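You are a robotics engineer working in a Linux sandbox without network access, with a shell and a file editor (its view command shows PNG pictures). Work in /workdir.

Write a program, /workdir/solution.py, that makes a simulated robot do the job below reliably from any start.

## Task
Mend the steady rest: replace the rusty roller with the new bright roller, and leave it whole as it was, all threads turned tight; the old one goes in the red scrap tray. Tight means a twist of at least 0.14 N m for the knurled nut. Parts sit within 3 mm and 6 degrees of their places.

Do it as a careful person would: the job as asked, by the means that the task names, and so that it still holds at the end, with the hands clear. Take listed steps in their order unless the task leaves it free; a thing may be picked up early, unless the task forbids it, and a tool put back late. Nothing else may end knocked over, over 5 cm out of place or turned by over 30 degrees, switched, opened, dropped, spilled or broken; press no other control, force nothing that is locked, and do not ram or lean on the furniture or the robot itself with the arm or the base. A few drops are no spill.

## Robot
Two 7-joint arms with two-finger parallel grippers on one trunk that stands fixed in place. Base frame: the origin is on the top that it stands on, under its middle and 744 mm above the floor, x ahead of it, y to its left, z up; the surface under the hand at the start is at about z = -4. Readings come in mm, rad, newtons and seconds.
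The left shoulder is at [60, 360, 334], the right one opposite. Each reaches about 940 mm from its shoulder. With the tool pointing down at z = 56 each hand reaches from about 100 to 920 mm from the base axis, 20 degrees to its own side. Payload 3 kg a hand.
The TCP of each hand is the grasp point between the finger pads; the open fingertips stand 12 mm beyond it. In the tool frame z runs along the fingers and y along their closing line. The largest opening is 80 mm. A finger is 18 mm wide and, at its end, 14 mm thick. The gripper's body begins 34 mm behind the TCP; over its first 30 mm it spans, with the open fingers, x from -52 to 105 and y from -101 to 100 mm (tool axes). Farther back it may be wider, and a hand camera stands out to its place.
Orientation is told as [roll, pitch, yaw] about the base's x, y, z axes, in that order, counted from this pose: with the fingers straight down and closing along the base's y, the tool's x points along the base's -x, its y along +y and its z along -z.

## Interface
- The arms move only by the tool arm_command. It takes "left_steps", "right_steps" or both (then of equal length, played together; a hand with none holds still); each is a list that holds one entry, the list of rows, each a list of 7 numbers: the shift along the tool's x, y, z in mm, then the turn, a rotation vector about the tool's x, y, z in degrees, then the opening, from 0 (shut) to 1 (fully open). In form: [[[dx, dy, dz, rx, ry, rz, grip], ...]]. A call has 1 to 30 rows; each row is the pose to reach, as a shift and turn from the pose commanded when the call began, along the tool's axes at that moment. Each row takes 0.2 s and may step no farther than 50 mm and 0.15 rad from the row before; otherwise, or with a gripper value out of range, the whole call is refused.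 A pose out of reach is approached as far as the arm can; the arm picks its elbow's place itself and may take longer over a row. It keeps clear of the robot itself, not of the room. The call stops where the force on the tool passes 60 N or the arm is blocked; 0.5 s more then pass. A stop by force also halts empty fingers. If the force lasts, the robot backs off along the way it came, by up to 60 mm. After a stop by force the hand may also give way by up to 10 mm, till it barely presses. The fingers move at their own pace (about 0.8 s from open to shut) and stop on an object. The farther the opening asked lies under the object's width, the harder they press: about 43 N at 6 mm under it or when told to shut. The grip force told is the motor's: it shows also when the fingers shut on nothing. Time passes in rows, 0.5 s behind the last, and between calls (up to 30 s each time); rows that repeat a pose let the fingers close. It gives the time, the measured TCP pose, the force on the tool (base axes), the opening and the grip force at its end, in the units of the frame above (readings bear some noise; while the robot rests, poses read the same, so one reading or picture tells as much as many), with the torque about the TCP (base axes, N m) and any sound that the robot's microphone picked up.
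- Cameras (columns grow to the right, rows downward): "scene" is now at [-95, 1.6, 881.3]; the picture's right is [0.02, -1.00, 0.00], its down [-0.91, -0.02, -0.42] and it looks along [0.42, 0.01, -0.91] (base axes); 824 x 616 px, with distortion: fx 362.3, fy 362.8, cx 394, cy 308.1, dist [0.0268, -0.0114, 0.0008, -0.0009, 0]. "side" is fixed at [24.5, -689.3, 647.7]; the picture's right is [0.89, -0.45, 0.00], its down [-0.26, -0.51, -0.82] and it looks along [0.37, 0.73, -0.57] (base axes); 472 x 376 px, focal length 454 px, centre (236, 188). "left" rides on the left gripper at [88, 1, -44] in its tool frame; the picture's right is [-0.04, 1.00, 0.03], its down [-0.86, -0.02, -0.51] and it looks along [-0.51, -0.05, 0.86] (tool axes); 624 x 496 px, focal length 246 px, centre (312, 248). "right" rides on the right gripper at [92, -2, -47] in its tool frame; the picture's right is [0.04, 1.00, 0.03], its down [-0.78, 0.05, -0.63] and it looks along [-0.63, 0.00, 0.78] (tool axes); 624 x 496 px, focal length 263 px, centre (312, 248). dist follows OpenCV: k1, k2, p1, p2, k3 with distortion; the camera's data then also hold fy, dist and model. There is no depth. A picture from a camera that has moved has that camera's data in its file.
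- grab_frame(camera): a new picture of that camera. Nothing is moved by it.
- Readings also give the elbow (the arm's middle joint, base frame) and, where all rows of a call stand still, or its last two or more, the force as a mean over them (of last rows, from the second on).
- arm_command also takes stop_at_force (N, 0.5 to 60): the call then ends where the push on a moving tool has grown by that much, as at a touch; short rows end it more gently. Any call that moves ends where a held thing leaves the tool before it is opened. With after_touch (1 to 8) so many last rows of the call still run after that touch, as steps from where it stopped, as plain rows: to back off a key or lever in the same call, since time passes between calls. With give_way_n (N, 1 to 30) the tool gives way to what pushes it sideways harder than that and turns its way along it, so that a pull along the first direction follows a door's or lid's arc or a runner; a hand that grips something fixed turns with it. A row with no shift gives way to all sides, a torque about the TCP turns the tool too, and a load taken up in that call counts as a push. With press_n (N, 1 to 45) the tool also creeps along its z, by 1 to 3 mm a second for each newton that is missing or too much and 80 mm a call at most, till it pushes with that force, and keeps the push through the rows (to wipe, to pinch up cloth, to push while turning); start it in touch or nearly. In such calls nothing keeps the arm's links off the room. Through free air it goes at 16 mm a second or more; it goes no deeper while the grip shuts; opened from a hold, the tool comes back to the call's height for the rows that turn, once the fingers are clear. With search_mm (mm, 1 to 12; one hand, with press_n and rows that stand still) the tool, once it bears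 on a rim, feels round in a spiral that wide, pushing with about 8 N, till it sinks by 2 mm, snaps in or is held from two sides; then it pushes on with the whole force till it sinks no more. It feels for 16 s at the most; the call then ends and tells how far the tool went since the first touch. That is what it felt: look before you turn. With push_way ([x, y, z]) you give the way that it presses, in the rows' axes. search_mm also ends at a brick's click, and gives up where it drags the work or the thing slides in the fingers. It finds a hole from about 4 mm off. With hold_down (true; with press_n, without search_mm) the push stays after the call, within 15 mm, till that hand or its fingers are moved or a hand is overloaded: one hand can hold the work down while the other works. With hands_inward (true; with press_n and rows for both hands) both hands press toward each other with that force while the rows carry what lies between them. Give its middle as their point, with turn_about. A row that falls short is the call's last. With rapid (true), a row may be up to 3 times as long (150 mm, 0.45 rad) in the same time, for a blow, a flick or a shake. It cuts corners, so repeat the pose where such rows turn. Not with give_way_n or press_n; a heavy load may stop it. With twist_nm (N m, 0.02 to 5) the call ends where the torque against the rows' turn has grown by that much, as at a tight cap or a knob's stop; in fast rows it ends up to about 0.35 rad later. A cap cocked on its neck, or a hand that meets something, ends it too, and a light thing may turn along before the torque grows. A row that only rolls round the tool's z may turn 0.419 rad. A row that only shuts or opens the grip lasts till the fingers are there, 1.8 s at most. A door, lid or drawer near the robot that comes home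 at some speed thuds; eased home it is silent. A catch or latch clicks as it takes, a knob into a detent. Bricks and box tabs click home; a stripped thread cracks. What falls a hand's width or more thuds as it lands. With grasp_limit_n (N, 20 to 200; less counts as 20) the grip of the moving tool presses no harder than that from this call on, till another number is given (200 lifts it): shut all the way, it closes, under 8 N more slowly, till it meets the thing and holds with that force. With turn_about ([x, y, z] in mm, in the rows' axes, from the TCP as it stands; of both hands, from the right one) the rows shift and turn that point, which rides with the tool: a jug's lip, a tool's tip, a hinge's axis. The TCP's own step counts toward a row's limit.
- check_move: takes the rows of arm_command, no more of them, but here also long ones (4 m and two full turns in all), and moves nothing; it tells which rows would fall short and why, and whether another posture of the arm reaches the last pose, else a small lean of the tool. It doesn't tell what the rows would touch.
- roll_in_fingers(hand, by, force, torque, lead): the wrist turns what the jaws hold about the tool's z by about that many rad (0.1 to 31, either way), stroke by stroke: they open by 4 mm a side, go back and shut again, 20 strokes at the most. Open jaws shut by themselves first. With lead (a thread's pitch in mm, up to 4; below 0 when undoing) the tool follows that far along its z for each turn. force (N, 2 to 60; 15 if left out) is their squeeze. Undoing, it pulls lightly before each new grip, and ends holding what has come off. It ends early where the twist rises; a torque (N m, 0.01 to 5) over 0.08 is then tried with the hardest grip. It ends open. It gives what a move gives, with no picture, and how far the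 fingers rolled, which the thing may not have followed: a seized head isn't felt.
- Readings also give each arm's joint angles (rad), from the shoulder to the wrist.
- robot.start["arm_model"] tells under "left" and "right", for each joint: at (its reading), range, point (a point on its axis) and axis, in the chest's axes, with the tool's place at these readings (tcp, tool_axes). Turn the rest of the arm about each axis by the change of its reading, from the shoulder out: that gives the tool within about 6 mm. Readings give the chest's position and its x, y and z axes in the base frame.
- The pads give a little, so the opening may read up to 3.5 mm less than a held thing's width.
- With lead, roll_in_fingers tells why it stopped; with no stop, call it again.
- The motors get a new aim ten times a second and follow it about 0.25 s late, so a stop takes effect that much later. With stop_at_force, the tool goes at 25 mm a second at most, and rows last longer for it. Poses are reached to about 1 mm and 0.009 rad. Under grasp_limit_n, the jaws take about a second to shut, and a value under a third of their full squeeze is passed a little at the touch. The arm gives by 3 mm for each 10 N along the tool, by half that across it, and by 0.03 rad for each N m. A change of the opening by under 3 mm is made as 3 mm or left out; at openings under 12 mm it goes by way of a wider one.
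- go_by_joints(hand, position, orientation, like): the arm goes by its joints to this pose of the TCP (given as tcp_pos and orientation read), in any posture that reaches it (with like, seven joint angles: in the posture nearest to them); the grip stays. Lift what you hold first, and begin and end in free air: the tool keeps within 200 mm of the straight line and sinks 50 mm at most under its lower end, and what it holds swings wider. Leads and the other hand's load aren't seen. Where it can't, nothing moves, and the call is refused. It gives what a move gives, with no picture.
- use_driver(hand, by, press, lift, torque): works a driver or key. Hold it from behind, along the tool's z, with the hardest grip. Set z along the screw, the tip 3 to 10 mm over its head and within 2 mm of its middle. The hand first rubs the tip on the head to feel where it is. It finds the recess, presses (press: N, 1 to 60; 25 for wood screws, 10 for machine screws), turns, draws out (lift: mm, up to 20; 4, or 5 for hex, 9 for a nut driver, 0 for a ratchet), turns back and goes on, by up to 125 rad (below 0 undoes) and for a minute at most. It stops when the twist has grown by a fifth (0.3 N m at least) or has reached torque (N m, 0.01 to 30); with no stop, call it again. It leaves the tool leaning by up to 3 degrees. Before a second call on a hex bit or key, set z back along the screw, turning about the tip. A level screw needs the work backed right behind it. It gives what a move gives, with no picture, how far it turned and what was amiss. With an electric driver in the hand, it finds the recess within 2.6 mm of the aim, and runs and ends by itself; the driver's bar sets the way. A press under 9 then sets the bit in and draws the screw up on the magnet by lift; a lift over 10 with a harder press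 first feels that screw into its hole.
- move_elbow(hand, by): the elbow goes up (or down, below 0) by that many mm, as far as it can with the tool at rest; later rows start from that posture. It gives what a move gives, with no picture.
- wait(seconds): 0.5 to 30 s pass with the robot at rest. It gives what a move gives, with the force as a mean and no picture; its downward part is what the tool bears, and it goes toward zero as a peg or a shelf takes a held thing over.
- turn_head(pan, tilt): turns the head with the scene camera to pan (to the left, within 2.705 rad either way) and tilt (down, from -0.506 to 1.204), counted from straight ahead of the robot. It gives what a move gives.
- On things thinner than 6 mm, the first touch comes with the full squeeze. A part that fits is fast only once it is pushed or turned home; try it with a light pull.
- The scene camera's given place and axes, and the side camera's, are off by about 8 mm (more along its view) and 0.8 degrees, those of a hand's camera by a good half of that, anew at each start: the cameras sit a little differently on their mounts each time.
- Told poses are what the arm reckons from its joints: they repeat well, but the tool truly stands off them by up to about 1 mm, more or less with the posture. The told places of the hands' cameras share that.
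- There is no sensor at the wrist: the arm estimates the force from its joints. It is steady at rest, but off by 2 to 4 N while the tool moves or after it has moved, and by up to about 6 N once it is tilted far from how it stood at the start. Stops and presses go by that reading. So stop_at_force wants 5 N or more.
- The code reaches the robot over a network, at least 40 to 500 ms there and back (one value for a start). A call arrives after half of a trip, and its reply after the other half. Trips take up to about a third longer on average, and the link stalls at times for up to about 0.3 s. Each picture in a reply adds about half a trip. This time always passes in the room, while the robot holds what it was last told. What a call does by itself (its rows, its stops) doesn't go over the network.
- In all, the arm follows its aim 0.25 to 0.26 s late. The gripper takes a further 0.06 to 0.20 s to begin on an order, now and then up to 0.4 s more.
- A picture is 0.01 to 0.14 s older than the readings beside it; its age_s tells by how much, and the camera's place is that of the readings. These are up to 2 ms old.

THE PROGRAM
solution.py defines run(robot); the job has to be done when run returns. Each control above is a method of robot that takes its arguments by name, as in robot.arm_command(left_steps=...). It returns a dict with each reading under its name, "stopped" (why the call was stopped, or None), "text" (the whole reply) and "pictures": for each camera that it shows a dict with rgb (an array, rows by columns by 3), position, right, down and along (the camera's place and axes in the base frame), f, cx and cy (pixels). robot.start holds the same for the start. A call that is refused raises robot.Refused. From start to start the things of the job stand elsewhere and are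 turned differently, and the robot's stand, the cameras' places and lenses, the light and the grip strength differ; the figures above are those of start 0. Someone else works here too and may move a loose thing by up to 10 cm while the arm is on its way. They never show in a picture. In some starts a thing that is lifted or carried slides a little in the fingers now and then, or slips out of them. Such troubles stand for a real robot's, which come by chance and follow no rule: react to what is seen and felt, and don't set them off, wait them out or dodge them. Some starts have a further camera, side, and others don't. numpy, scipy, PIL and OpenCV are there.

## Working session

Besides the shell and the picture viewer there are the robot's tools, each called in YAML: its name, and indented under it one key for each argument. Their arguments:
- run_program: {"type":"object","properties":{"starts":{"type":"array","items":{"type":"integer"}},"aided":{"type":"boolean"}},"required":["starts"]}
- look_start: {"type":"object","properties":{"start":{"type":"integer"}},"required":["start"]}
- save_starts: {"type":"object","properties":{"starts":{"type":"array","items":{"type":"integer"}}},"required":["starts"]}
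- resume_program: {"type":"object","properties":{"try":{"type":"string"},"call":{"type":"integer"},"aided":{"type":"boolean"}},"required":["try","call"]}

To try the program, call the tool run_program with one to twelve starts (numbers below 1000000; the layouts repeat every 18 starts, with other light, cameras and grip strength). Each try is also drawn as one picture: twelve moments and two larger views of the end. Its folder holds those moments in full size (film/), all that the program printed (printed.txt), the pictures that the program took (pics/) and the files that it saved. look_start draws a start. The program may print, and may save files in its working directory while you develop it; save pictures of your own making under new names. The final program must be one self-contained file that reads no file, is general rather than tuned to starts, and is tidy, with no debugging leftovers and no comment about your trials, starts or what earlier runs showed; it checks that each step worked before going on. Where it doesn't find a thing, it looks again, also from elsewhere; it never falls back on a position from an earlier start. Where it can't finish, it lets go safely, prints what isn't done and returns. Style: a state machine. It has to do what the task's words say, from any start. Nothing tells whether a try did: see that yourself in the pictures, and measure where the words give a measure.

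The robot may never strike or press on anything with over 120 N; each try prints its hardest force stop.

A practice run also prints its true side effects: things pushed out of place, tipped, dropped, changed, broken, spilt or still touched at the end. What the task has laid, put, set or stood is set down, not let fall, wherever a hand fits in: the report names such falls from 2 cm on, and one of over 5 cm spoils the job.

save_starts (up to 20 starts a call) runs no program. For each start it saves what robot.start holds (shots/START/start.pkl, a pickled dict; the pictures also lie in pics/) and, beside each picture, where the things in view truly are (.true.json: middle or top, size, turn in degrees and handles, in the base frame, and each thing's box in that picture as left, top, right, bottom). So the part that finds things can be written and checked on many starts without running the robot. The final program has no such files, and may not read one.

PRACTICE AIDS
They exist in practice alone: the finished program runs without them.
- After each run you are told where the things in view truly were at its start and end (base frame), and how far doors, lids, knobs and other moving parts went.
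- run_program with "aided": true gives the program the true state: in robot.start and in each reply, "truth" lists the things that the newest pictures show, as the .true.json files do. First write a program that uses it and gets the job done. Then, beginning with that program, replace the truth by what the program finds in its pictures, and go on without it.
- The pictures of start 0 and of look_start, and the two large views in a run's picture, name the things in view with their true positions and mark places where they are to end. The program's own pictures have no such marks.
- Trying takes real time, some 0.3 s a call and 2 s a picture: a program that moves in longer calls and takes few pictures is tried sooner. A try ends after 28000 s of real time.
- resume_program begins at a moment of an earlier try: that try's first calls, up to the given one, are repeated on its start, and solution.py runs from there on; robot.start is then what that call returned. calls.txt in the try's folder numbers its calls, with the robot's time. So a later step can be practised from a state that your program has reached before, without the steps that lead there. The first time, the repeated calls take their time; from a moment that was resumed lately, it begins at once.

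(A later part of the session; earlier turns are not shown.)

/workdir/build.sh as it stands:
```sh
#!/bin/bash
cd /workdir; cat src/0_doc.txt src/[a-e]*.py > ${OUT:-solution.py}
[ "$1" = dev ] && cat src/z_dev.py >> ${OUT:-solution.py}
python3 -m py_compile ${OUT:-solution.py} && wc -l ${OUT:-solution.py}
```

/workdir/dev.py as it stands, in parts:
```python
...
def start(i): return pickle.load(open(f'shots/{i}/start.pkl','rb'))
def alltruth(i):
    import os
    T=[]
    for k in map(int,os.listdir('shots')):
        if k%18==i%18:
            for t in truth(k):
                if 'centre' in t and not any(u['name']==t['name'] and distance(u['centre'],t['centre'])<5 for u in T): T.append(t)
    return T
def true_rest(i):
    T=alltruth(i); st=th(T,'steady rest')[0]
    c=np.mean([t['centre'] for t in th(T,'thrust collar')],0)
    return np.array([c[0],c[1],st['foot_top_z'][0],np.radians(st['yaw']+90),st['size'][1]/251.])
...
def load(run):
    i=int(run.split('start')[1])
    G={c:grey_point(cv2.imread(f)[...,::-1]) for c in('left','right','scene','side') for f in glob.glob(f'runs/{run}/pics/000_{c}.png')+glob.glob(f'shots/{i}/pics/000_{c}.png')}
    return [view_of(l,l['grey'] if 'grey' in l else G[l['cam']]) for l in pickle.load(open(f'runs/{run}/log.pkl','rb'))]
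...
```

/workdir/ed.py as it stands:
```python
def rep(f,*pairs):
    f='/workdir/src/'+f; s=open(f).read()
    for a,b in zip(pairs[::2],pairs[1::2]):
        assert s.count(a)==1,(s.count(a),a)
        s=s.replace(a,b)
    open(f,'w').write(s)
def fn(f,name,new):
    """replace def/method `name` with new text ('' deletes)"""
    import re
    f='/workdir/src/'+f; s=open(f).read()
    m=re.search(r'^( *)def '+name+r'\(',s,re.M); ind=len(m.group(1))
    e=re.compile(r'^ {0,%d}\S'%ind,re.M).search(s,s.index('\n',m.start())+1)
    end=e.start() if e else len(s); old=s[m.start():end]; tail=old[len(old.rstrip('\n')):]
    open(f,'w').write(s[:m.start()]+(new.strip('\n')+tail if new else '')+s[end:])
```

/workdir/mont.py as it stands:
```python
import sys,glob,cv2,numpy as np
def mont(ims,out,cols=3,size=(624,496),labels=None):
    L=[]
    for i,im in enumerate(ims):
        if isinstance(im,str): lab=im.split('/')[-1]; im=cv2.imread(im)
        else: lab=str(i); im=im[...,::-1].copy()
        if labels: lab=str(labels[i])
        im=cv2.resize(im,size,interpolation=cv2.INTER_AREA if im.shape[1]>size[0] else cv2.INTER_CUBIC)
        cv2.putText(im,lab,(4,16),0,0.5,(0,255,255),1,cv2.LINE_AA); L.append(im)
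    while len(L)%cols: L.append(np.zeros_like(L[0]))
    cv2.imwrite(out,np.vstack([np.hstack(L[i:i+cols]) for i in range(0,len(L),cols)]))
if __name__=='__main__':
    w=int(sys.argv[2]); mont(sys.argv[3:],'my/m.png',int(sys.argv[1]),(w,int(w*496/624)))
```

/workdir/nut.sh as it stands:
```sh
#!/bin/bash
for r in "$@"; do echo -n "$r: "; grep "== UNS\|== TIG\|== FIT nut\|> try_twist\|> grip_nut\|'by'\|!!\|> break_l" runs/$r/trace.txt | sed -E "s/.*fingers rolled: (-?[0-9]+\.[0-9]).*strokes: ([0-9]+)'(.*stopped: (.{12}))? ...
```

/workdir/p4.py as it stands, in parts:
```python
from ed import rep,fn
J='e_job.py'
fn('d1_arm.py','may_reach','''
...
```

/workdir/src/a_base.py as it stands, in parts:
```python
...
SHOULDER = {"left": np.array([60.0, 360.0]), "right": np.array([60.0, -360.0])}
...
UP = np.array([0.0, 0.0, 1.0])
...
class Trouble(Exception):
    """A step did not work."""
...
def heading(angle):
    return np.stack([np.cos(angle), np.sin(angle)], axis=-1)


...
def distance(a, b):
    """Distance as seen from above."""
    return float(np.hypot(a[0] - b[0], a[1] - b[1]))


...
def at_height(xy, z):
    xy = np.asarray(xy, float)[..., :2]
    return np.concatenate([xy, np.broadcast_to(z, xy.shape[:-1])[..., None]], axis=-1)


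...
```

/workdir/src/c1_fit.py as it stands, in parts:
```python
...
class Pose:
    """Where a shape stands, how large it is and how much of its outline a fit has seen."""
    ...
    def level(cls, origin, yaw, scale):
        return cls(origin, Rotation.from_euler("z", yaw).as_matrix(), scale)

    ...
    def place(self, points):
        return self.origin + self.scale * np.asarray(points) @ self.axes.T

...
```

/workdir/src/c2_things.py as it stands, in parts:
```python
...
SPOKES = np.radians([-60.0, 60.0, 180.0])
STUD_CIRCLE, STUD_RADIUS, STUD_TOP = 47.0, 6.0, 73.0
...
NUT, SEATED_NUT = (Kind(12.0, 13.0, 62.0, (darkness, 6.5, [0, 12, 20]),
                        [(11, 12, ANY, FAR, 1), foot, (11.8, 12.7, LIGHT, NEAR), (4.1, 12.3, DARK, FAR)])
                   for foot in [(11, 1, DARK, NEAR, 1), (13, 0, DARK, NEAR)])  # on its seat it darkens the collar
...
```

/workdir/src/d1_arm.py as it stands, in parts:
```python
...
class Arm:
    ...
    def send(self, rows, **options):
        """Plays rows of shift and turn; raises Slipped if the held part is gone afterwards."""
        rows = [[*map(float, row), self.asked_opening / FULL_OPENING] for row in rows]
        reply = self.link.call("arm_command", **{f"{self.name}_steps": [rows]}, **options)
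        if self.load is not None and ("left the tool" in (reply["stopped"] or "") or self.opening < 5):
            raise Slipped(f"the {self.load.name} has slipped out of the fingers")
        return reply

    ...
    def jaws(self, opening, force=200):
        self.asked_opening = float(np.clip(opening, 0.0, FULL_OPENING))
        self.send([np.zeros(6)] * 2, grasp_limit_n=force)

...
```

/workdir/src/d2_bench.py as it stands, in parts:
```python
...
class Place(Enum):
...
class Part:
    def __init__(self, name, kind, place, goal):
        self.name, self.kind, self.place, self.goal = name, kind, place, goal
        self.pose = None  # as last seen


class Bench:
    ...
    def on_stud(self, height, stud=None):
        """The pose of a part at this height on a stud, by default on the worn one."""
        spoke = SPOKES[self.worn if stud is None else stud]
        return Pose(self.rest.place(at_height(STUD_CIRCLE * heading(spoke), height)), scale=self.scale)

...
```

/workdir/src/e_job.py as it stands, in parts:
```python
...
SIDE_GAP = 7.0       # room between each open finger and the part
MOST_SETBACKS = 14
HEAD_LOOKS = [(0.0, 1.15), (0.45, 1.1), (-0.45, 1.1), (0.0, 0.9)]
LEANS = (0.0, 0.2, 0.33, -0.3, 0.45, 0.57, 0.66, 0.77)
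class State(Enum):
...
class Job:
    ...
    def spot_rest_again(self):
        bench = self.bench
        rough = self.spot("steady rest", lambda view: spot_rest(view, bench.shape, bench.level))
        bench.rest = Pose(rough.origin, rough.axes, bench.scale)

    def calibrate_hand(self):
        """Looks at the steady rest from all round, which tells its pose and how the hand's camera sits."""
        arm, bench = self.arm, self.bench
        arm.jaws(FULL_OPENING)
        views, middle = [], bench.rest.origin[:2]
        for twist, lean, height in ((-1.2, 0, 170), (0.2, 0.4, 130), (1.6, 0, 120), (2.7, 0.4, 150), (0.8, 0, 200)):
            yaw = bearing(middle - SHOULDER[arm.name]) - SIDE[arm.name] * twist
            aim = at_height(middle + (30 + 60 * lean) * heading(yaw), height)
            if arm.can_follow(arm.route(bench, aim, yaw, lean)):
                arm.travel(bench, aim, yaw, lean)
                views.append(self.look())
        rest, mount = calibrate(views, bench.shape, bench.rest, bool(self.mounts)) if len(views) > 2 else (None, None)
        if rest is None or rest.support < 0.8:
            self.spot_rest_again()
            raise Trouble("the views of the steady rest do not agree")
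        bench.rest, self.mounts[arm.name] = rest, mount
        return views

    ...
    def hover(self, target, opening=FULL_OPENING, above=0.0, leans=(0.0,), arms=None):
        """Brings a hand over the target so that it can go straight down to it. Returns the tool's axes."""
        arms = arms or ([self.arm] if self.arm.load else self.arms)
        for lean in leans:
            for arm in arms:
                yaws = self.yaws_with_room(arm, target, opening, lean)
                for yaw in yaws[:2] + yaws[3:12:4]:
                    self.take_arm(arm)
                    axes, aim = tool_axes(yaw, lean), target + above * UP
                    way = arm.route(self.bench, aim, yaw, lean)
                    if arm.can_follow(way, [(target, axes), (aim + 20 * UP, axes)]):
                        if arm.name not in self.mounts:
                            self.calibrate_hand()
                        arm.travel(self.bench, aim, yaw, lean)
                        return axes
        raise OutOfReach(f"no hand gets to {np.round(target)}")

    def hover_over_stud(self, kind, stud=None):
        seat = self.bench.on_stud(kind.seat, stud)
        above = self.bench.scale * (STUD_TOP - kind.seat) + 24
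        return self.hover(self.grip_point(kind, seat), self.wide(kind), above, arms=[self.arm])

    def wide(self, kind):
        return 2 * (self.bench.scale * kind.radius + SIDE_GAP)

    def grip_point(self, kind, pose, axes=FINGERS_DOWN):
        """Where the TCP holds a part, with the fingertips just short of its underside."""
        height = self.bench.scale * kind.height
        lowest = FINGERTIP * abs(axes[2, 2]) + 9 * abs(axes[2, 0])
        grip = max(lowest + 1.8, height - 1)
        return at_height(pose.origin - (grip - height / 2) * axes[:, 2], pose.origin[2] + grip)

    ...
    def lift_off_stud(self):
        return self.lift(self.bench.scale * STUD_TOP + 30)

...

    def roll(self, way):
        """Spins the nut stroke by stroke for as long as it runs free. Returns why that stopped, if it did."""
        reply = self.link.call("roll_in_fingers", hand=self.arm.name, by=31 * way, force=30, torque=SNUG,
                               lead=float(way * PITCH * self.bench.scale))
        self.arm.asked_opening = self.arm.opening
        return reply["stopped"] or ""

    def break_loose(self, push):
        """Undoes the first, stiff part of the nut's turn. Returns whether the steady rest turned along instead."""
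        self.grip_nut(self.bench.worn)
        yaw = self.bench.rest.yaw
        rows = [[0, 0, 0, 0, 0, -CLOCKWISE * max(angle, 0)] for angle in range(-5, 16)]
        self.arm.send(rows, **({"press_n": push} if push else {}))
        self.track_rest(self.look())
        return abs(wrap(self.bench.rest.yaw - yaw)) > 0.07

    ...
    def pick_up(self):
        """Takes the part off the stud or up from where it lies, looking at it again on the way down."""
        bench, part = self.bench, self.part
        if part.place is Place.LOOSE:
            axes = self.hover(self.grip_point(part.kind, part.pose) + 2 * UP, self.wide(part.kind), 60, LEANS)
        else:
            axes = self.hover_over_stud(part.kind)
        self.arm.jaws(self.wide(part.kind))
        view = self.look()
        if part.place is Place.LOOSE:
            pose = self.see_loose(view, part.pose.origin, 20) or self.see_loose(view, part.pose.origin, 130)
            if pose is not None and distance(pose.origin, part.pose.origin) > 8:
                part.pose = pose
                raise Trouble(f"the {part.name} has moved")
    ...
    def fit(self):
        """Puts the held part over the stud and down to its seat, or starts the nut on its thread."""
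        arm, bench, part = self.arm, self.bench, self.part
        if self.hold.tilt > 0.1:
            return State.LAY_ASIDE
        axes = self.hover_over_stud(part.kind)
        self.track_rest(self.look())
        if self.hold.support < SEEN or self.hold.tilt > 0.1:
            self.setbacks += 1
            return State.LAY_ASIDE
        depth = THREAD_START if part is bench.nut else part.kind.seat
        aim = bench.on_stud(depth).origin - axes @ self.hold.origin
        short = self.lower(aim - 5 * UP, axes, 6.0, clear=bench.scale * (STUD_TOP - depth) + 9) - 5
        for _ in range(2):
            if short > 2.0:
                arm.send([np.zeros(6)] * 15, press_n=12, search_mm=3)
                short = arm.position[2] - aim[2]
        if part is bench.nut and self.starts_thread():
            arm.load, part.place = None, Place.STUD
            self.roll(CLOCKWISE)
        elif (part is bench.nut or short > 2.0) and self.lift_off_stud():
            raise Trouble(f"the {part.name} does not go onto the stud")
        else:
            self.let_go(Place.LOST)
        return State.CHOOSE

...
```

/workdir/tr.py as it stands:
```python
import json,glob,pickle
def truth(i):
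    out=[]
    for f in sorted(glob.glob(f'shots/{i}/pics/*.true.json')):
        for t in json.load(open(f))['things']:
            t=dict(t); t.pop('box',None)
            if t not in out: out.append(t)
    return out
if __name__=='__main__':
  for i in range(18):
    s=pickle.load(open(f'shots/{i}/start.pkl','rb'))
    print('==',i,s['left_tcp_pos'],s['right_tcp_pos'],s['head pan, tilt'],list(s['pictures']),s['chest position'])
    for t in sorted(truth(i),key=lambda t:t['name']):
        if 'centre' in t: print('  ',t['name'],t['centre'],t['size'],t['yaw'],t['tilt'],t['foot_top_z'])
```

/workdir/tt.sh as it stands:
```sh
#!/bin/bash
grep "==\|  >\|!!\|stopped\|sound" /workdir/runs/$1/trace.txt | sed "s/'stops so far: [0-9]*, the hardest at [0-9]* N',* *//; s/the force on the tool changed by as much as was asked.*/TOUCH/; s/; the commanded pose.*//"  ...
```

```bash
cd /workdir && grep -n "#56 \|#62 \|#85 \|#111 \|#193 " runs/023_start35/trace.txt | cut -c1-900; python3 - <<'E'
import pickle,numpy as np
s=pickle.load(open('/workdir/shots/0/start.pkl','rb'))
import pprint
m=s['arm_model']
for h in ('left','right'):
    print(h); pprint.pprint(m[h],width=200)
E
```

```text
55:  #56 unscrew l t128 [275.0, 97.8, 78.1] [-0.007, 0.004, -0.875] F [0.9, -3.4, 0.1] Tz 0.02 op 39.8 {'by': -31.0, 'force': 30, 'torque': 0.08, 'lead': -1.34} ['fingers rolled: 0.0', 'strokes: 2', 'stopped: the twist at the wrist rose to the torque asked for']
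65:  #62 break_loose l t138 [273.4, 99.0, 77.9] [-0.005, 0.011, -0.784] F [2.6, 0.0, 0.1] Tz 0.15 op 24.7 {'press_n': 8} ['stops so far: 1, the hardest at 66 N', 'stopped in row 13 (left hand): the force on the tool passed its limit at 66 N (the readings are from after the stop); the commanded pose is now the me']
104:  #85 unscrew l t211 [256.2, 104.5, 76.2] [-0.002, 0.014, -1.529] F [1.7, -3.0, -10.0] Tz 0.08 op 25.2 {'by': -31.0, 'force': 30, 'torque': 0.08, 'lead': -1.34} ['stops so far: 2, the hardest at 76 N', 'stopped: the force on the tool passed its limit at 76 N (the readings are from after the stop); the commanded pose is now the measured one', 'fingers rolled: -5.236', 'strokes: 3']
132:  #111 unscrew l t272 [250.1, 117.2, 79.3] [-0.002, -0.002, -0.895] F [-3.7, 1.0, 14.4] Tz 0.14 op 25.2 {'by': -31.0, 'force': 30, 'torque': 0.08, 'lead': -1.34} ['stops so far: 3, the hardest at 78 N', 'stopped: the force on the tool passed its limit at 78 N (the readings are from after the stop); the commanded pose is now the measured one', 'fingers rolled: 0.0', 'strokes: 0']
249:  #193 unscrew l t549 [228.1, 127.3, 92.9] [-0.004, -0.002, 1.597] F [-0.4, -1.3, -0.4] Tz -0.23 op 25.0 {'by': -31.0, 'force': 30, 'torque': 0.08, 'lead': -1.34} ['stops so far: 11, the hardest at 99 N', 'fingers rolled: -9.948', 'strokes: 4', 'stopped: it has come off its thread and is still held']
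left
{'at': [0.16877, -0.32219, 0.11222, 2.38272, 0.03997, 1.07984, 0.25482],
 'axis': [[0.0, 0.0, -1.0], [0.1679, 0.9858, 0.0], [0.3121, -0.0532, -0.9486], [0.2716, 0.9617, 0.0355], [-0.8529, 0.2235, 0.4718], [0.2536, 0.9673, 0.0003], [0.0003, -0.0004, 1.0]],
 'point': [[60.0, 360.0, 0.0], [60.0, 360.0, 0.0], [-38.6, 376.8, 299.8], [36.5, 354.6, 325.7], [400.8, 255.7, 217.3], [400.8, 255.7, 217.3], [485.9, 233.5, 110.2]],
 'range': [[-2.86234, 2.86234], [-1.72788, 1.72788], [-2.86234, 2.86234], [0.10472, 3.03687], [-2.86234, 2.86234], [-0.57596, 3.12414], [-3.64774, 2.07694]],
 'slides': [False, False, False, False, False, False, False],
 'tcp': [485.8, 233.5, 10.2],
 'tool_axes': [[-1.0, 0.0016, 0.0003], [0.0016, 1.0, 0.0004], [-0.0003, 0.0004, -1.0]]}
right
{'at': [0.2625, -0.21084, 0.12113, 2.32757, 0.0295, 1.02346, 0.3653],
 'axis': [[0.0, 0.0, 1.0], [-0.2596, 0.9657, 0.0], [-0.2021, -0.0543, 0.9779], [-0.3717, 0.928, -0.0253], [0.7975, 0.3053, -0.5204], [-0.3575, 0.9339, -0.0001], [0.0001, -0.0001, -1.0]],
 'point': [[60.0, -360.0, 0.0], [60.0, -360.0, 0.0], [-3.9, -377.2, 309.0], [70.9, -346.8, 326.2], [416.3, -211.9, 196.8], [416.3, -211.9, 196.8], [498.5, -180.5, 89.8]],
 'range': [[-2.86234, 2.86234], [-1.72788, 1.72788], [-2.86234, 2.86234], [0.10472, 3.03687], [-2.86234, 2.86234], [-0.57596, 3.12414], [-3.64774, 2.07694]],
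 'slides': [False, False, False, False, False, False, False],
 'tcp': [498.5, -180.5, -10.2],
 'tool_axes': [[-1.0, -0.0004, -0.0001], [-0.0004, 1.0, -0.0001], [0.0001, -0.0001, -1.0]]}
```

```bash
cd /workdir && cat > t_q6.py <<'E'
import pickle,glob,numpy as np
S={'left':np.array([60,360.]),'right':np.array([60,-360.])}
np.set_printoptions(precision=2,suppress=True,linewidth=200)
for d in sorted(glob.glob('runs/0*_start*/log.pkl')):
    if int(d.split('/')[1][:3])<19: continue
    L=pickle.load(open(d,'rb')); out={}
    for e in L:
        c=e['cam']
        if c in S and e['tag'] in('grip_nut',):
            st=e['st']; p=np.array(st[c+'_tcp_pos']); q=st[c+'_joint angles']
            if p[2]<100:
                out.setdefault((c[0],int(np.linalg.norm(p[:2]-S[c])/20)*20),[]).append(q)
    for k,v in out.items(): print(d.split('/')[1],k,np.min(v,0),np.max(v,0))
E
python3 t_q6.py; cat > t_lay.py <<'E'
from dev import *
for i in range(18):
    r=true_rest(i); R=Pose.level(r[:3],r[3],r[4])
    st=R.place(at_height(STUD_CIRCLE*heading(SPOKES),0))
    print(i,np.round(r[:2]),' | '.join(f"L{distance(p,SHOULDER['left']):.0f} R{distance(p,SHOULDER['right']):.0f}" for p in st))
E
python3 t_lay.py
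```

```text
019_start10 ('r', 460) [-0.37  0.3  -0.61  2.39 -1.05  0.39 -3.33] [1.49 0.68 1.07 2.47 0.6  0.69 2.07]
019_start12 ('l', 420) [ 1.63  0.33 -0.73  2.59  0.64  0.36  2.07] [ 1.64  0.34 -0.71  2.59  0.65  0.38  2.07]
019_start12 ('r', 500) [ 0.86  0.39 -0.52  2.32 -0.1   0.4  -0.1 ] [1.53 0.46 0.08 2.35 0.52 0.47 2.07]
019_start13 ('l', 460) [ 0.07  0.34 -0.63  2.44 -0.64  0.41  0.56] [1.57 0.41 0.72 2.46 0.51 0.46 2.08]
019_start13 ('r', 460) [ 1.18  0.29 -0.7   2.46  0.19  0.39  1.03] [ 1.66  0.4  -0.28  2.48  0.64  0.45  2.07]
019_start16 ('r', 400) [-0.41  0.19 -0.78  2.56 -1.13  0.27 -3.33] [1.83 0.62 1.17 2.66 0.68 0.64 2.07]
019_start16 ('r', 480) [ 1.49  0.36 -0.39  2.42  0.35  0.4   0.02] [ 1.49  0.36 -0.39  2.42  0.35  0.4   0.02]
019_start6 ('l', 380) [-0.03  0.14  0.13  2.69 -0.67  0.26  0.62] [ 0.74  0.27  0.78  2.73 -0.08  0.32  1.83]
019_start8 ('r', 400) [-0.61  0.18 -0.68  2.58 -1.11  0.27 -3.37] [1.51 0.57 1.14 2.68 0.56 0.58 2.09]
023_start10 ('r', 460) [-0.39  0.31 -0.75  2.4  -1.05  0.36 -3.4 ] [1.64 0.67 1.08 2.48 0.67 0.68 2.07]
023_start13 ('r', 460) [-0.33  0.28 -0.82  2.41 -1.03  0.37 -3.32] [1.77 0.64 1.09 2.49 0.68 0.68 2.07]
023_start15 ('r', 460) [-0.23  0.21 -0.68  2.39 -1.07  0.34 -3.28] [1.71 0.68 1.05 2.52 0.68 0.68 2.07]
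023_start15 ('r', 520) [ 1.12  0.36 -0.09  2.28  0.06  0.51 -0.04] [ 1.12  0.36 -0.09  2.28  0.06  0.51 -0.04]
023_start29 ('r', 440) [-0.15  0.24 -0.7   2.47 -1.05  0.34 -3.3 ] [1.9  0.63 1.11 2.56 0.62 0.65 2.07]
023_start35 ('l', 320) [-1.04 -0.15  2.    2.87  0.51  0.24 -0.36] [-0.95 -0.12  2.06  2.88  0.62  0.26 -0.03]
023_start35 ('l', 300) [-0.47 -0.15  1.05  2.97  0.12  0.15 -2.43] [-0.11 -0.03  1.54  3.    0.7   0.23  0.58]
023_start35 ('l', 280) [-0.4  -0.24  1.22  2.99  0.52  0.18  0.52] [-0.12 -0.09  1.57  3.03  0.94  0.3   2.02]
023_start35 ('r', 500) [ 1.3   0.37 -0.5   2.32  0.05  0.43  0.28] [ 1.78  0.43 -0.05  2.33  0.46  0.48  2.08]
023_start6 ('r', 480) [-0.12  0.32 -0.51  2.37 -1.04  0.36 -3.38] [1.6  0.67 1.05 2.45 0.41 0.69 2.09]
0 [328.  43.] L465 R466 | L398 R534 | L387 R456
1 [355.  55.] L465 R485 | L423 R554 | L388 R493
2 [257.   1.] L460 R389 | L385 R461 | L390 R388
3 [279.  43.] L433 R439 | L364 R507 | L363 R435
4 [297.  33.] L452 R438 | L387 R507 | L378 R436
5 [333.  59.] L456 R483 | L391 R550 | L378 R471
6 [285.  95.] L395 R482 | L335 R555 | L319 R488
7 [270.  -6.] L470 R394 | L396 R460 | L404 R386
8 [343. -53.] L546 R412 | L477 R459 | L482 R383
9 [330.  34.] L471 R457 | L410 R527 | L392 R453
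10 [359.  21.] L500 R474 | L434 R530 | L427 R452
11 [235.  79.] L379 R450 | L304 R521 | L314 R451
12 [342. 101.] L426 R513 | L383 R587 | L345 R524
13 [346.  43.] L474 R470 | L421 R543 | L391 R472
14 [368.  51.] L484 R498 | L425 R562 | L405 R484
15 [317.  58.] L442 R474 | L380 R536 | L372 R465
16 [284.  17.] L459 R420 | L386 R487 | L389 R411
17 [261. 146.] L339 R505 | L295 R592 | L253 R540
```

```bash
cd /workdir && cp -r src src_bak2 && cat > p7.py <<'E'
from ed import *
rep('e_job.py',
'MOST_SETBACKS = 14\n',
'''CRAMPED = 365.0      # nearer to its shoulder an arm is folded too far for work on a stud
ROOMY = 420.0        # from here on it turns a nut with ease
MOST_SETBACKS = 14
''',
'''    def hover_over_stud(self, kind, stud=None):
''',
'''    def elbow_room(self, arm, stud=None):
        return min(distance(self.bench.on_stud(0, stud).origin, SHOULDER[arm.name]), ROOMY)

    def arms_for_stud(self, stud=None):
        """The arms in the order in which they suit work on a stud."""
        return sorted(self.arms, key=lambda arm: (-self.elbow_room(arm, stud), arm is not self.arm))

    def hover_over_stud(self, kind, stud=None):
''',
'self.wide(kind), above, arms=[self.arm])','self.wide(kind), above, arms=self.arms_for_stud(stud))',
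'arms = arms or ([self.arm] if self.arm.load else self.arms)','arms = [self.arm] if self.arm.load else arms or self.arms',
'''        arm, bench = self.arm, self.bench
        around = np.linalg.norm(arm.position - self.grip_point(NUT, bench.on_stud(NUT.seat, stud))) < 16
        if not around:
            self.hover_over_stud(NUT, stud)
''',
'''        bench = self.bench
        around = np.linalg.norm(self.arm.position - self.grip_point(NUT, bench.on_stud(NUT.seat, stud))) < 16
        if not around:
            self.hover_over_stud(NUT, stud)
        arm = self.arm
''',
'''            axes = self.hover(self.grip_point(part.kind, part.pose) + 2 * UP, self.wide(part.kind), 60, LEANS)
''',
'''            arms = self.arms_for_stud() if part.goal is Place.STUD else self.arms
            axes = self.hover(self.grip_point(part.kind, part.pose) + 2 * UP, self.wide(part.kind), 60, LEANS, arms)
''',
'''        if self.hold.tilt > 0.1:
            return State.LAY_ASIDE
        axes =''',
'''        if self.hold.tilt > 0.1:
            return State.LAY_ASIDE
        if self.elbow_room(arm) < CRAMPED and arm is not self.arms_for_stud()[0]:
            self.setbacks += 1
            return State.LAY_ASIDE
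        axes =''',
)
E
python3 p7.py; cat >> t_lay.py <<'E'
for i in range(18):
    T=alltruth(i)
    t=[x for x in T if 'tray' in x['name']][0]['centre']; n=[x for x in T if 'bright' in x['name'] or 'new' in x['name']]
    print(i,'tray',np.round(t[:2]),f"L{distance(t,SHOULDER['left']):.0f} R{distance(t,SHOULDER['right']):.0f}",[(np.round(x['centre']).tolist(),f"L{distance(x['centre'],SHOULDER['left']):.0f} R{distance(x['centre'],SHOULDER['right']):.0f}") for x in n if x['centre'][2]<25])
E
python3 t_lay.py | tail -18
```

```text
0 tray [ 257. -222.] L614 R241 [([481.0, 302.0, 6.0], 'L425 R785')]
1 tray [ 315. -237.] L649 R283 [([323.0, 262.0, 6.0], 'L281 R675')]
2 tray [ 218. -314.] L692 R165 [([164.0, 143.0, 3.0], 'L241 R514')]
3 tray [ 240. -250.] L636 R211 [([204.0, 204.0, 5.0], 'L212 R582')]
4 tray [ 268. -287.] L680 R220 [([246.0, 221.0, 3.0], 'L232 R610')]
5 tray [ 287. -189.] L594 R284 [([307.0, 334.0, 5.0], 'L248 R737')]
6 tray [ 254. -186.] L579 R261 [([239.0, 341.0, 4.0], 'L180 R723')]
7 tray [ 247. -251.] L639 R216 [([217.0, 288.0, 5.0], 'L173 R667')]
8 tray [ 275. -334.] L727 R217 [([242.0, 254.0, 9.0], 'L211 R640')]
9 tray [ 266. -247.] L641 R235 [([325.0, 327.0, 6.0], 'L267 R736')]
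10 tray [ 336. -257.] L676 R295 [([316.0, 185.0, 8.0], 'L310 R602')]
11 tray [ 193. -190.] L566 R216 [([310.0, 258.0, 6.0], 'L270 R667')]
12 tray [ 309. -194.] L607 R299 [([225.0, 316.0, 0.0], 'L171 R696')]
13 tray [ 267. -247.] L641 R236 [([318.0, 342.0, 9.0], 'L259 R748')]
14 tray [ 340. -264.] L684 R296 [([203.0, 221.0, 0.0], 'L199 R598')]
15 tray [ 301. -198.] L608 R290 [([53.0, 208.0, -1.0], 'L152 R568')]
16 tray [ 246. -253.] L641 R215 [([191.0, 210.0, 5.0], 'L199 R585')]
17 tray [ 239. -108.] L501 R309 [([310.0, 418.0, 7.0], 'L257 R817')]
```

```bash
cd /workdir && cat > p8.py <<'E'
from ed import *
rep('e_job.py',
'''        if self.elbow_room(arm) < CRAMPED and arm is not self.arms_for_stud()[0]:
            self.setbacks += 1
            return State.LAY_ASIDE
''',
'''        if self.elbow_room(arm) < CRAMPED and not part.passed_on:
            part.passed_on = True
            return State.LAY_ASIDE
''',
'''    def roll(self, way):
''',
'''    def leave_if_jammed(self, reply):
        """Lets go of the nut and leaves it if the arm has stopped under too much force."""
        if "passed its limit" in (reply["stopped"] or ""):
            self.setbacks += 3
            self.arm.jaws(self.wide(NUT))
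            self.lift_off_stud()
            raise Trouble(f"the {self.arm.name} arm has pushed against the stud")

    def roll(self, way):
''',
'''        self.arm.asked_opening = self.arm.opening
''',
'''        self.arm.asked_opening = self.arm.opening
        self.leave_if_jammed(reply)
''',
'''        self.arm.send(rows, **({"press_n": push} if push else {}))
''',
'''        self.leave_if_jammed(self.arm.send(rows, **({"press_n": push} if push else {})))
''')
rep('d2_bench.py','''        self.pose = None  # as last seen
''','''        self.pose = None        # as last seen
        self.passed_on = False  # whether one hand has set it down for the other
''')
E
python3 p8.py && ./build.sh dev
```

```text
1550 solution.py
```

run_program:
  starts: [53,20,25,47,26,32]

```text
start 53: the program ran to its end; ended at 1046 s after 435 calls; force stops 0; side effects: none; picture: runs/024_start53/film.png
truly, at the start (base frame, mm): bright roller middle [212.0, 158.0, 43.0], turned -104.0 degrees; thrust collar middle [212.0, 158.0, 58.0], turned -104.0 degrees; bright roller middle [310.0, 418.0, 7.0], turned 131.0 degrees; thrust collar middle [275.0, 97.0, 58.0], turned -104.0 degrees; bright roller middle [296.0, 183.0, 43.0], turned -104.0 degrees; thrust collar middle [296.0, 183.0, 58.0], turned -104.0 degrees; knurled nut middle [212.0, 158.0, 71.0], turned -104.0 degrees; knurled nut middle [275.0, 97.0, 71.0], turned -104.0 degrees; knurled nut middle [296.0, 183.0, 71.0], turned -104.0 degrees; rusty roller middle [275.0, 97.0, 43.0], turned -104.0 degrees; red scrap tray top [239.0, -108.0, 1.0], turned -87.0 degrees; leaflet middle [532.0, 120.0, 130.0], turned -83.0 degrees; steady rest middle [258.0, 147.0, 36.0], turned -104.0 degrees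; red scrap tray middle [239.0, -108.0, 12.0], turned -87.0 degrees; marker pen middle [500.0, 658.0, 6.0], turned -23.0 degrees; oilstone middle [649.0, -273.0, 8.0], turned -100.0 degrees
truly, at the end (base frame, mm): bright roller middle [212.0, 158.0, 43.0], turned -104.0 degrees; thrust collar middle [212.0, 158.0, 58.0], turned -104.0 degrees; bright roller middle [275.0, 97.0, 43.0], turned 102.0 degrees; thrust collar middle [275.0, 98.0, 58.0], turned -104.0 degrees; bright roller middle [296.0, 183.0, 43.0], turned -104.0 degrees; thrust collar middle [296.0, 183.0, 58.0], turned -104.0 degrees; knurled nut middle [212.0, 158.0, 71.0], turned -104.0 degrees; knurled nut middle [275.0, 97.0, 71.0], turned -167.0 degrees; knurled nut middle [296.0, 183.0, 71.0], turned -104.0 degrees; rusty roller middle [239.0, -108.0, 11.0], turned -129.0 degrees; red scrap tray top [239.0, -108.0, 1.0], turned -87.0 degrees; marker pen middle [500.0, 658.0, 6.0], turned -23.0 degrees
PICK_UP: the new roller could not be taken
The steady rest is mended.

start 20: the program ran to its end; ended at 1034 s after 377 calls; force stops 0; side effects: none; picture: runs/024_start20/film.png
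truly, at the start (base frame, mm): bright roller middle [207.0, 0.0, 39.0], turned -88.0 degrees; thrust collar middle [207.0, 0.0, 54.0], turned -88.0 degrees; bright roller middle [164.0, 143.0, 3.0], turned 95.0 degrees; thrust collar middle [284.0, -42.0, 54.0], turned -88.0 degrees; bright roller middle [281.0, 45.0, 39.0], turned -88.0 degrees; thrust collar middle [281.0, 45.0, 54.0], turned -88.0 degrees; knurled nut middle [207.0, 0.0, 67.0], turned -88.0 degrees; knurled nut middle [284.0, -42.0, 68.0], turned 100.0 degrees; knurled nut middle [281.0, 45.0, 67.0], turned -88.0 degrees; rusty roller middle [284.0, -42.0, 39.0], turned -88.0 degrees; red scrap tray top [218.0, -314.0, -2.0], turned -90.0 degrees; leaflet middle [563.0, 1.0, 126.0], turned -84.0 degrees; oilstone middle [571.0, -456.0, 4.0], turned -49.0 degrees; marker pen middle [505.0, 399.0, 2.0], turned -95.0 degrees; steady rest middle [254.0, 1.0, 32.0], turned -88.0 degrees
truly, at the end (base frame, mm): bright roller middle [207.0, 0.0, 39.0], turned -88.0 degrees; thrust collar middle [207.0, 0.0, 54.0], turned -88.0 degrees; bright roller middle [283.0, -41.0, 39.0], turned 71.0 degrees; thrust collar middle [283.0, -41.0, 54.0], turned -84.0 degrees; bright roller middle [281.0, 46.0, 39.0], turned -88.0 degrees; thrust collar middle [281.0, 46.0, 54.0], turned -88.0 degrees; knurled nut middle [207.0, 0.0, 67.0], turned -88.0 degrees; knurled nut middle [283.0, -41.0, 67.0], turned 157.0 degrees; knurled nut middle [281.0, 46.0, 67.0], turned -88.0 degrees; rusty roller middle [219.0, -313.0, 7.0], turned 170.0 degrees; red scrap tray top [218.0, -314.0, -2.0], turned -90.0 degrees
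LAY_ASIDE: the nut has slipped out of the fingers
The steady rest is mended.

start 25: the program ran to its end; ended at 949 s after 374 calls; force stops 0; side effects: none; picture: runs/024_start25/film.png
truly, at the start (base frame, mm): bright roller middle [222.0, -10.0, 40.0], turned -85.0 degrees; thrust collar middle [222.0, -10.0, 55.0], turned -85.0 degrees; bright roller middle [217.0, 288.0, 5.0], turned -72.0 degrees; thrust collar middle [298.0, -45.0, 55.0], turned -85.0 degrees; bright roller middle [290.0, 38.0, 40.0], turned -85.0 degrees; thrust collar middle [290.0, 38.0, 55.0], turned -85.0 degrees; knurled nut middle [222.0, -10.0, 67.0], turned -85.0 degrees; knurled nut middle [298.0, -45.0, 67.0], turned 120.0 degrees; knurled nut middle [290.0, 38.0, 67.0], turned -85.0 degrees; rusty roller middle [298.0, -45.0, 40.0], turned -85.0 degrees; red scrap tray top [247.0, -251.0, 0.0], turned -83.0 degrees; leaflet middle [522.0, -10.0, 119.0], turned -77.0 degrees; oilstone middle [579.0, -486.0, 15.0], turned -85.0 degrees; steady rest middle [267.0, -6.0, 34.0], turned -85.0 degrees; marker pen middle [474.0, 523.0, 5.0], turned -64.0 degrees
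truly, at the end (base frame, mm): bright roller middle [222.0, -10.0, 40.0], turned -85.0 degrees; thrust collar middle [222.0, -10.0, 55.0], turned -85.0 degrees; bright roller middle [298.0, -45.0, 40.0], turned -20.0 degrees; thrust collar middle [297.0, -44.0, 55.0], turned -85.0 degrees; bright roller middle [290.0, 39.0, 40.0], turned -85.0 degrees; thrust collar middle [290.0, 39.0, 55.0], turned -85.0 degrees; knurled nut middle [222.0, -10.0, 67.0], turned -85.0 degrees; knurled nut middle [298.0, -45.0, 67.0], turned -119.0 degrees; knurled nut middle [290.0, 39.0, 67.0], turned -85.0 degrees; rusty roller middle [246.0, -242.0, 9.0], turned -54.0 degrees; red scrap tray top [247.0, -251.0, 0.0], turned -83.0 degrees; marker pen middle [474.0, 523.0, 5.0], turned -64.0 degrees
PICK_UP: the rusty roller has slipped out of the fingers
The steady rest is mended.

start 47: the program ran to its end; ended at 797 s after 295 calls; force stops 0; side effects: none; picture: runs/024_start47/film.png
truly, at the start (base frame, mm): bright roller middle [186.0, 72.0, 41.0], turned -82.0 degrees; thrust collar middle [186.0, 72.0, 56.0], turned -82.0 degrees; bright roller middle [310.0, 258.0, 6.0], turned 99.0 degrees; thrust collar middle [265.0, 41.0, 56.0], turned -82.0 degrees; bright roller middle [253.0, 125.0, 41.0], turned -82.0 degrees; thrust collar middle [253.0, 125.0, 56.0], turned -82.0 degrees; knurled nut middle [186.0, 72.0, 68.0], turned -82.0 degrees; knurled nut middle [265.0, 41.0, 70.0], turned -36.0 degrees; knurled nut middle [253.0, 125.0, 68.0], turned -82.0 degrees; rusty roller middle [265.0, 41.0, 41.0], turned -82.0 degrees; red scrap tray top [193.0, -190.0, 0.0], turned -89.0 degrees; leaflet middle [509.0, 140.0, 123.0], turned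 -92.0 degrees; steady rest middle [232.0, 79.0, 35.0], turned -82.0 degrees; marker pen middle [486.0, 628.0, 6.0], turned -26.0 degrees; red scrap tray middle [193.0, -190.0, 11.0], turned -89.0 degrees
truly, at the end (base frame, mm): bright roller middle [186.0, 72.0, 41.0], turned -82.0 degrees; thrust collar middle [186.0, 72.0, 56.0], turned -82.0 degrees; bright roller middle [265.0, 41.0, 41.0], turned 123.0 degrees; thrust collar middle [265.0, 41.0, 56.0], turned -90.0 degrees; bright roller middle [253.0, 125.0, 41.0], turned -82.0 degrees; thrust collar middle [253.0, 125.0, 56.0], turned -82.0 degrees; knurled nut middle [186.0, 72.0, 68.0], turned -82.0 degrees; knurled nut middle [265.0, 41.0, 68.0], turned 85.0 degrees; knurled nut middle [253.0, 125.0, 68.0], turned -82.0 degrees; rusty roller middle [196.0, -191.0, 10.0], turned -108.0 degrees; red scrap tray top [193.0, -190.0, 0.0], turned -89.0 degrees; marker pen middle [486.0, 628.0, 6.0], turned -26.0 degrees
The steady rest is mended.

start 26: the program ran to its end; ended at 1037 s after 383 calls; force stops 0; side effects: none; picture: runs/024_start26/film.png
truly, at the start (base frame, mm): bright roller middle [298.0, -60.0, 41.0], turned -82.0 degrees; thrust collar middle [298.0, -60.0, 55.0], turned -82.0 degrees; bright roller middle [242.0, 254.0, 9.0], turned -112.0 degrees; thrust collar middle [371.0, -88.0, 55.0], turned -82.0 degrees; bright roller middle [359.0, -11.0, 41.0], turned -82.0 degrees; thrust collar middle [359.0, -11.0, 55.0], turned -82.0 degrees; knurled nut middle [298.0, -60.0, 66.0], turned -82.0 degrees; knurled nut middle [371.0, -88.0, 66.0], turned -82.0 degrees; knurled nut middle [359.0, -11.0, 66.0], turned -82.0 degrees; rusty roller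 middle [371.0, -88.0, 41.0], turned -82.0 degrees; red scrap tray top [275.0, -334.0, 4.0], turned -97.0 degrees; leaflet middle [596.0, -71.0, 130.0], turned -90.0 degrees; marker pen middle [640.0, 379.0, 9.0], turned -13.0 degrees; oilstone middle [661.0, -539.0, 10.0], turned -118.0 degrees; red scrap tray middle [275.0, -334.0, 16.0], turned -97.0 degrees; steady rest middle [340.0, -53.0, 35.0], turned -82.0 degrees
truly, at the end (base frame, mm): bright roller middle [296.0, -58.0, 41.0], turned -83.0 degrees; thrust collar middle [296.0, -58.0, 55.0], turned -83.0 degrees; bright roller middle [368.0, -88.0, 41.0], turned -144.0 degrees; thrust collar middle [368.0, -88.0, 55.0], turned -82.0 degrees; bright roller middle [358.0, -11.0, 41.0], turned -83.0 degrees; thrust collar middle [358.0, -11.0, 55.0], turned -83.0 degrees; knurled nut middle [296.0, -58.0, 66.0], turned -83.0 degrees; knurled nut middle [368.0, -88.0, 66.0], turned -166.0 degrees; knurled nut middle [358.0, -11.0, 66.0], turned -83.0 degrees; rusty roller middle [296.0, -333.0, 13.0], turned 172.0 degrees; red scrap tray top [275.0, -334.0, 4.0], turned -97.0 degrees; red scrap tray middle [275.0, -334.0, 16.0], turned -97.0 degrees
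SCRAP: the rusty roller has slipped out of the fingers
The steady rest is mended.

start 32: the program ran to its end; ended at 842 s after 324 calls; force stops 0; side effects: none; picture: runs/024_start32/film.png
truly, at the start (base frame, mm): bright roller middle [319.0, 49.0, 36.0], turned -88.0 degrees; thrust collar middle [319.0, 49.0, 50.0], turned -88.0 degrees; bright roller middle [203.0, 221.0, 0.0], turned -148.0 degrees; thrust collar middle [394.0, 9.0, 50.0], turned -88.0 degrees; bright roller middle [391.0, 94.0, 36.0], turned -88.0 degrees; thrust collar middle [391.0, 94.0, 50.0], turned -88.0 degrees; knurled nut middle [319.0, 49.0, 63.0], turned -88.0 degrees; knurled nut middle [394.0, 9.0, 63.0], turned 52.0 degrees; knurled nut middle [391.0, 94.0, 63.0], turned -88.0 degrees; rusty roller middle [394.0, 9.0, 36.0], turned -88.0 degrees; red scrap tray top [340.0, -264.0, -5.0], turned -86.0 degrees; leaflet middle [651.0, -32.0, 114.0], turned -76.0 degrees; steady rest middle [365.0, 50.0, 29.0], turned -88.0 degrees; red scrap tray middle [340.0, -264.0, 7.0], turned -86.0 degrees; marker pen middle [648.0, 471.0, -1.0], turned -3.0 degrees
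truly, at the end (base frame, mm): bright roller middle [319.0, 49.0, 36.0], turned -88.0 degrees; thrust collar middle [319.0, 49.0, 50.0], turned -88.0 degrees; bright roller middle [394.0, 9.0, 36.0], turned -173.0 degrees; thrust collar middle [394.0, 10.0, 50.0], turned -89.0 degrees; bright roller middle [391.0, 94.0, 36.0], turned -88.0 degrees; thrust collar middle [391.0, 94.0, 50.0], turned -88.0 degrees; knurled nut middle [319.0, 49.0, 63.0], turned -88.0 degrees; knurled nut middle [394.0, 9.0, 63.0], turned -16.0 degrees; knurled nut middle [391.0, 94.0, 63.0], turned -88.0 degrees; rusty roller middle [340.0, -262.0, 4.0], turned -117.0 degrees; red scrap tray top [340.0, -264.0, -5.0], turned -86.0 degrees
PICK_UP: the rusty roller has slipped out of the fingers
The steady rest is mended.
```

```bash
cd /workdir; ./nut.sh 024_start53 024_start20 024_start25 024_start47 024_start26 024_start32; ./tt.sh 024_start53 150 | sed -n '/PICK_UP new/,/FIT collar/p'
```

```text
024_start53: |UNS h-0.06 R-0.0/2the twist at h0.21    > break_loose False h0.25 R-0.0/2the twist at h1.69    > break_loose False h1.48 R-16.0/6 h4.07 R-12.9/5 h6.75 R-9.7/4it has come  !! |FIT R13.4/5 |TIG h5.07 R16.4/6 h1.54 w0.01 w0.00 w-0.02 w0.03 R4.4/4the twist at h0.06 w0.14 w0.12 w0.17 w0.16 w0.25 |TIG h0.48 w0.25 w0.14 w0.23 |TIG h0.33 w0.23 w0.07 w0.13 w0.18 w0.26 
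024_start20: |UNS h1.34 R-15.0/6 h4.05 R-13.2/5 h6.83 R-10.1/4it has come  !! |FIT R15.1/6 |TIG h5.30 R16.2/6 h1.82 w-0.02 w0.01 w0.04 w0.00 w0.02 w0.05 w0.02 w-0.01 w-0.04 R7.5/5the twist at h0.34 w0.06 w0.10 w0.12 w0.11 w0.30 w0.40 |TIG h0.58 w0.49 |TIG h-0.10 w0.47 
024_start25: |UNS h1.34 R-11.4/5 h3.27 R-16.2/6 h6.73 R-9.7/4it has come  !! |FIT R15.1/6 |TIG h3.55 R15.2/7the twist at h0.20 w0.08 w0.15 w0.16 w0.14 w0.57 |TIG h0.68 w0.51 |TIG h0.34 w0.47 
024_start47: |UNS h1.25 R-16.5/6 h5.20 R-12.9/5it has come  |FIT R13.4/5 |TIG h4.65 R13.2/5 h1.92 w0.00 w0.00 w0.01 w-0.01 R6.8/5the twist at h-0.18 w0.11 w0.14 w0.14 w0.44 |TIG h0.48 w0.49 |TIG h-0.17 w0.60 
024_start26: |UNS h0.37 R-0.0/2the twist at h0.25    > break_loose False h0.35 R-14.6/6 h4.19 R-13.2/5 h5.32 R-13.2/5 h8.65 R-3.8/2it has come  !! |FIT R18.1/7 |TIG h4.67 R16.0/6 h2.33 w0.02 w-0.01 w0.05 w-0.02 w0.01 w0.01 R7.6/5the twist at h0.09 w0.05 w0.12 w0.08 w0.49 |TIG h-0.01 w0.49 |TIG h-0.02 w0.54 
024_start32: |UNS h0.51 R-13.4/7 h3.45 R-12.9/5 h6.25 R-9.7/4it has come  !! |FIT R16.5/6 |TIG h3.35 R13.2/5 h0.57 w0.01 w-0.01 w0.05 w0.00 w0.03 w0.00 R1.1/3the twist at h0.15 w0.07 w0.19 w0.16 w0.41 |TIG h0.55 w0.32 |TIG h-0.01 w0.28 w0.38 
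== PICK_UP new roller real 770
   > see_loose [309.4, 418.2, -2.9] sup1.00 tilt0.0
   > lower 0.2
== FIT new roller real 795
== LAY_ASIDE new roller real 795
   > see_hold [-0.1, -0.0, 17.9] sup1.00 tilt0.8
  #200 line l t533 [372.1, -196.1, 15.3] [0.0, 0.005, -1.063] F [0.9, -1.6, -1.6] Tz 0.15 op 42.7 {'stop_at_force': 6.0} ["stopped in row 7 (left hand
   > lower 5.0
== PICK_UP new roller real 817
   > see_loose [371.7, -196.3, -2.9] sup1.00 tilt0.0
  #212 line r t569 [372.3, -196.5, 28.6] [0.002, 0.004, 0.485] F [-1.7, -1.8, 8.9] Tz -0.07 op 57.7 {'stop_at_force': 8.0} ["stopped in row 14 (right 
   > lower 13.1
!!  Trouble the new roller could not be taken
== SEARCH new roller real 836
   > see_loose [405.9, -240.2, -2.9] sup1.00 tilt0.0
== PICK_UP new roller real 840
   > see_loose [405.9, -240.8, -2.9] sup1.00 tilt0.0
   > lower -0.2
== FIT new roller real 857
   > see_hold [0.4, 0.3, 18.0] sup1.00 tilt0.8
   > track_rest [260.6, 147.2, -3.0] sup0.85 tilt0.0 yaw-13.6 stud[274.9, 98.5, -3.0]
  #240 line r t612 [275.5, 98.1, 79.1] [0.002, -0.007, 1.131] F [0.0, -0.3, -0.9] Tz -0.1 op 42.7 {'stop_at_force': 6.0} ["stopped in row 14 (right ha
   > lower 32.4
  #241 fit r t622 [275.5, 97.7, 51.5] [-0.002, -0.011, 1.124] F [0.6, -0.4, -0.6] Tz -0.06 op 42.7 {'press_n': 12, 'search_mm': 3} ['the right tool we
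== SEARCH new roller real 905
   > track_rest [260.6, 146.9, -3.1] sup0.87 tilt0.0 yaw-13.8 stud[274.8, 98.2, -3.1]
   > see_on_stud [275.1, 97.8, 32.9] sup0.86 tilt0.0
== PICK_UP collar real 907
   > see_loose [360.0, -112.0, -3.1] sup0.91 tilt0.0
   > lower -0.2
== FIT collar real 921
```

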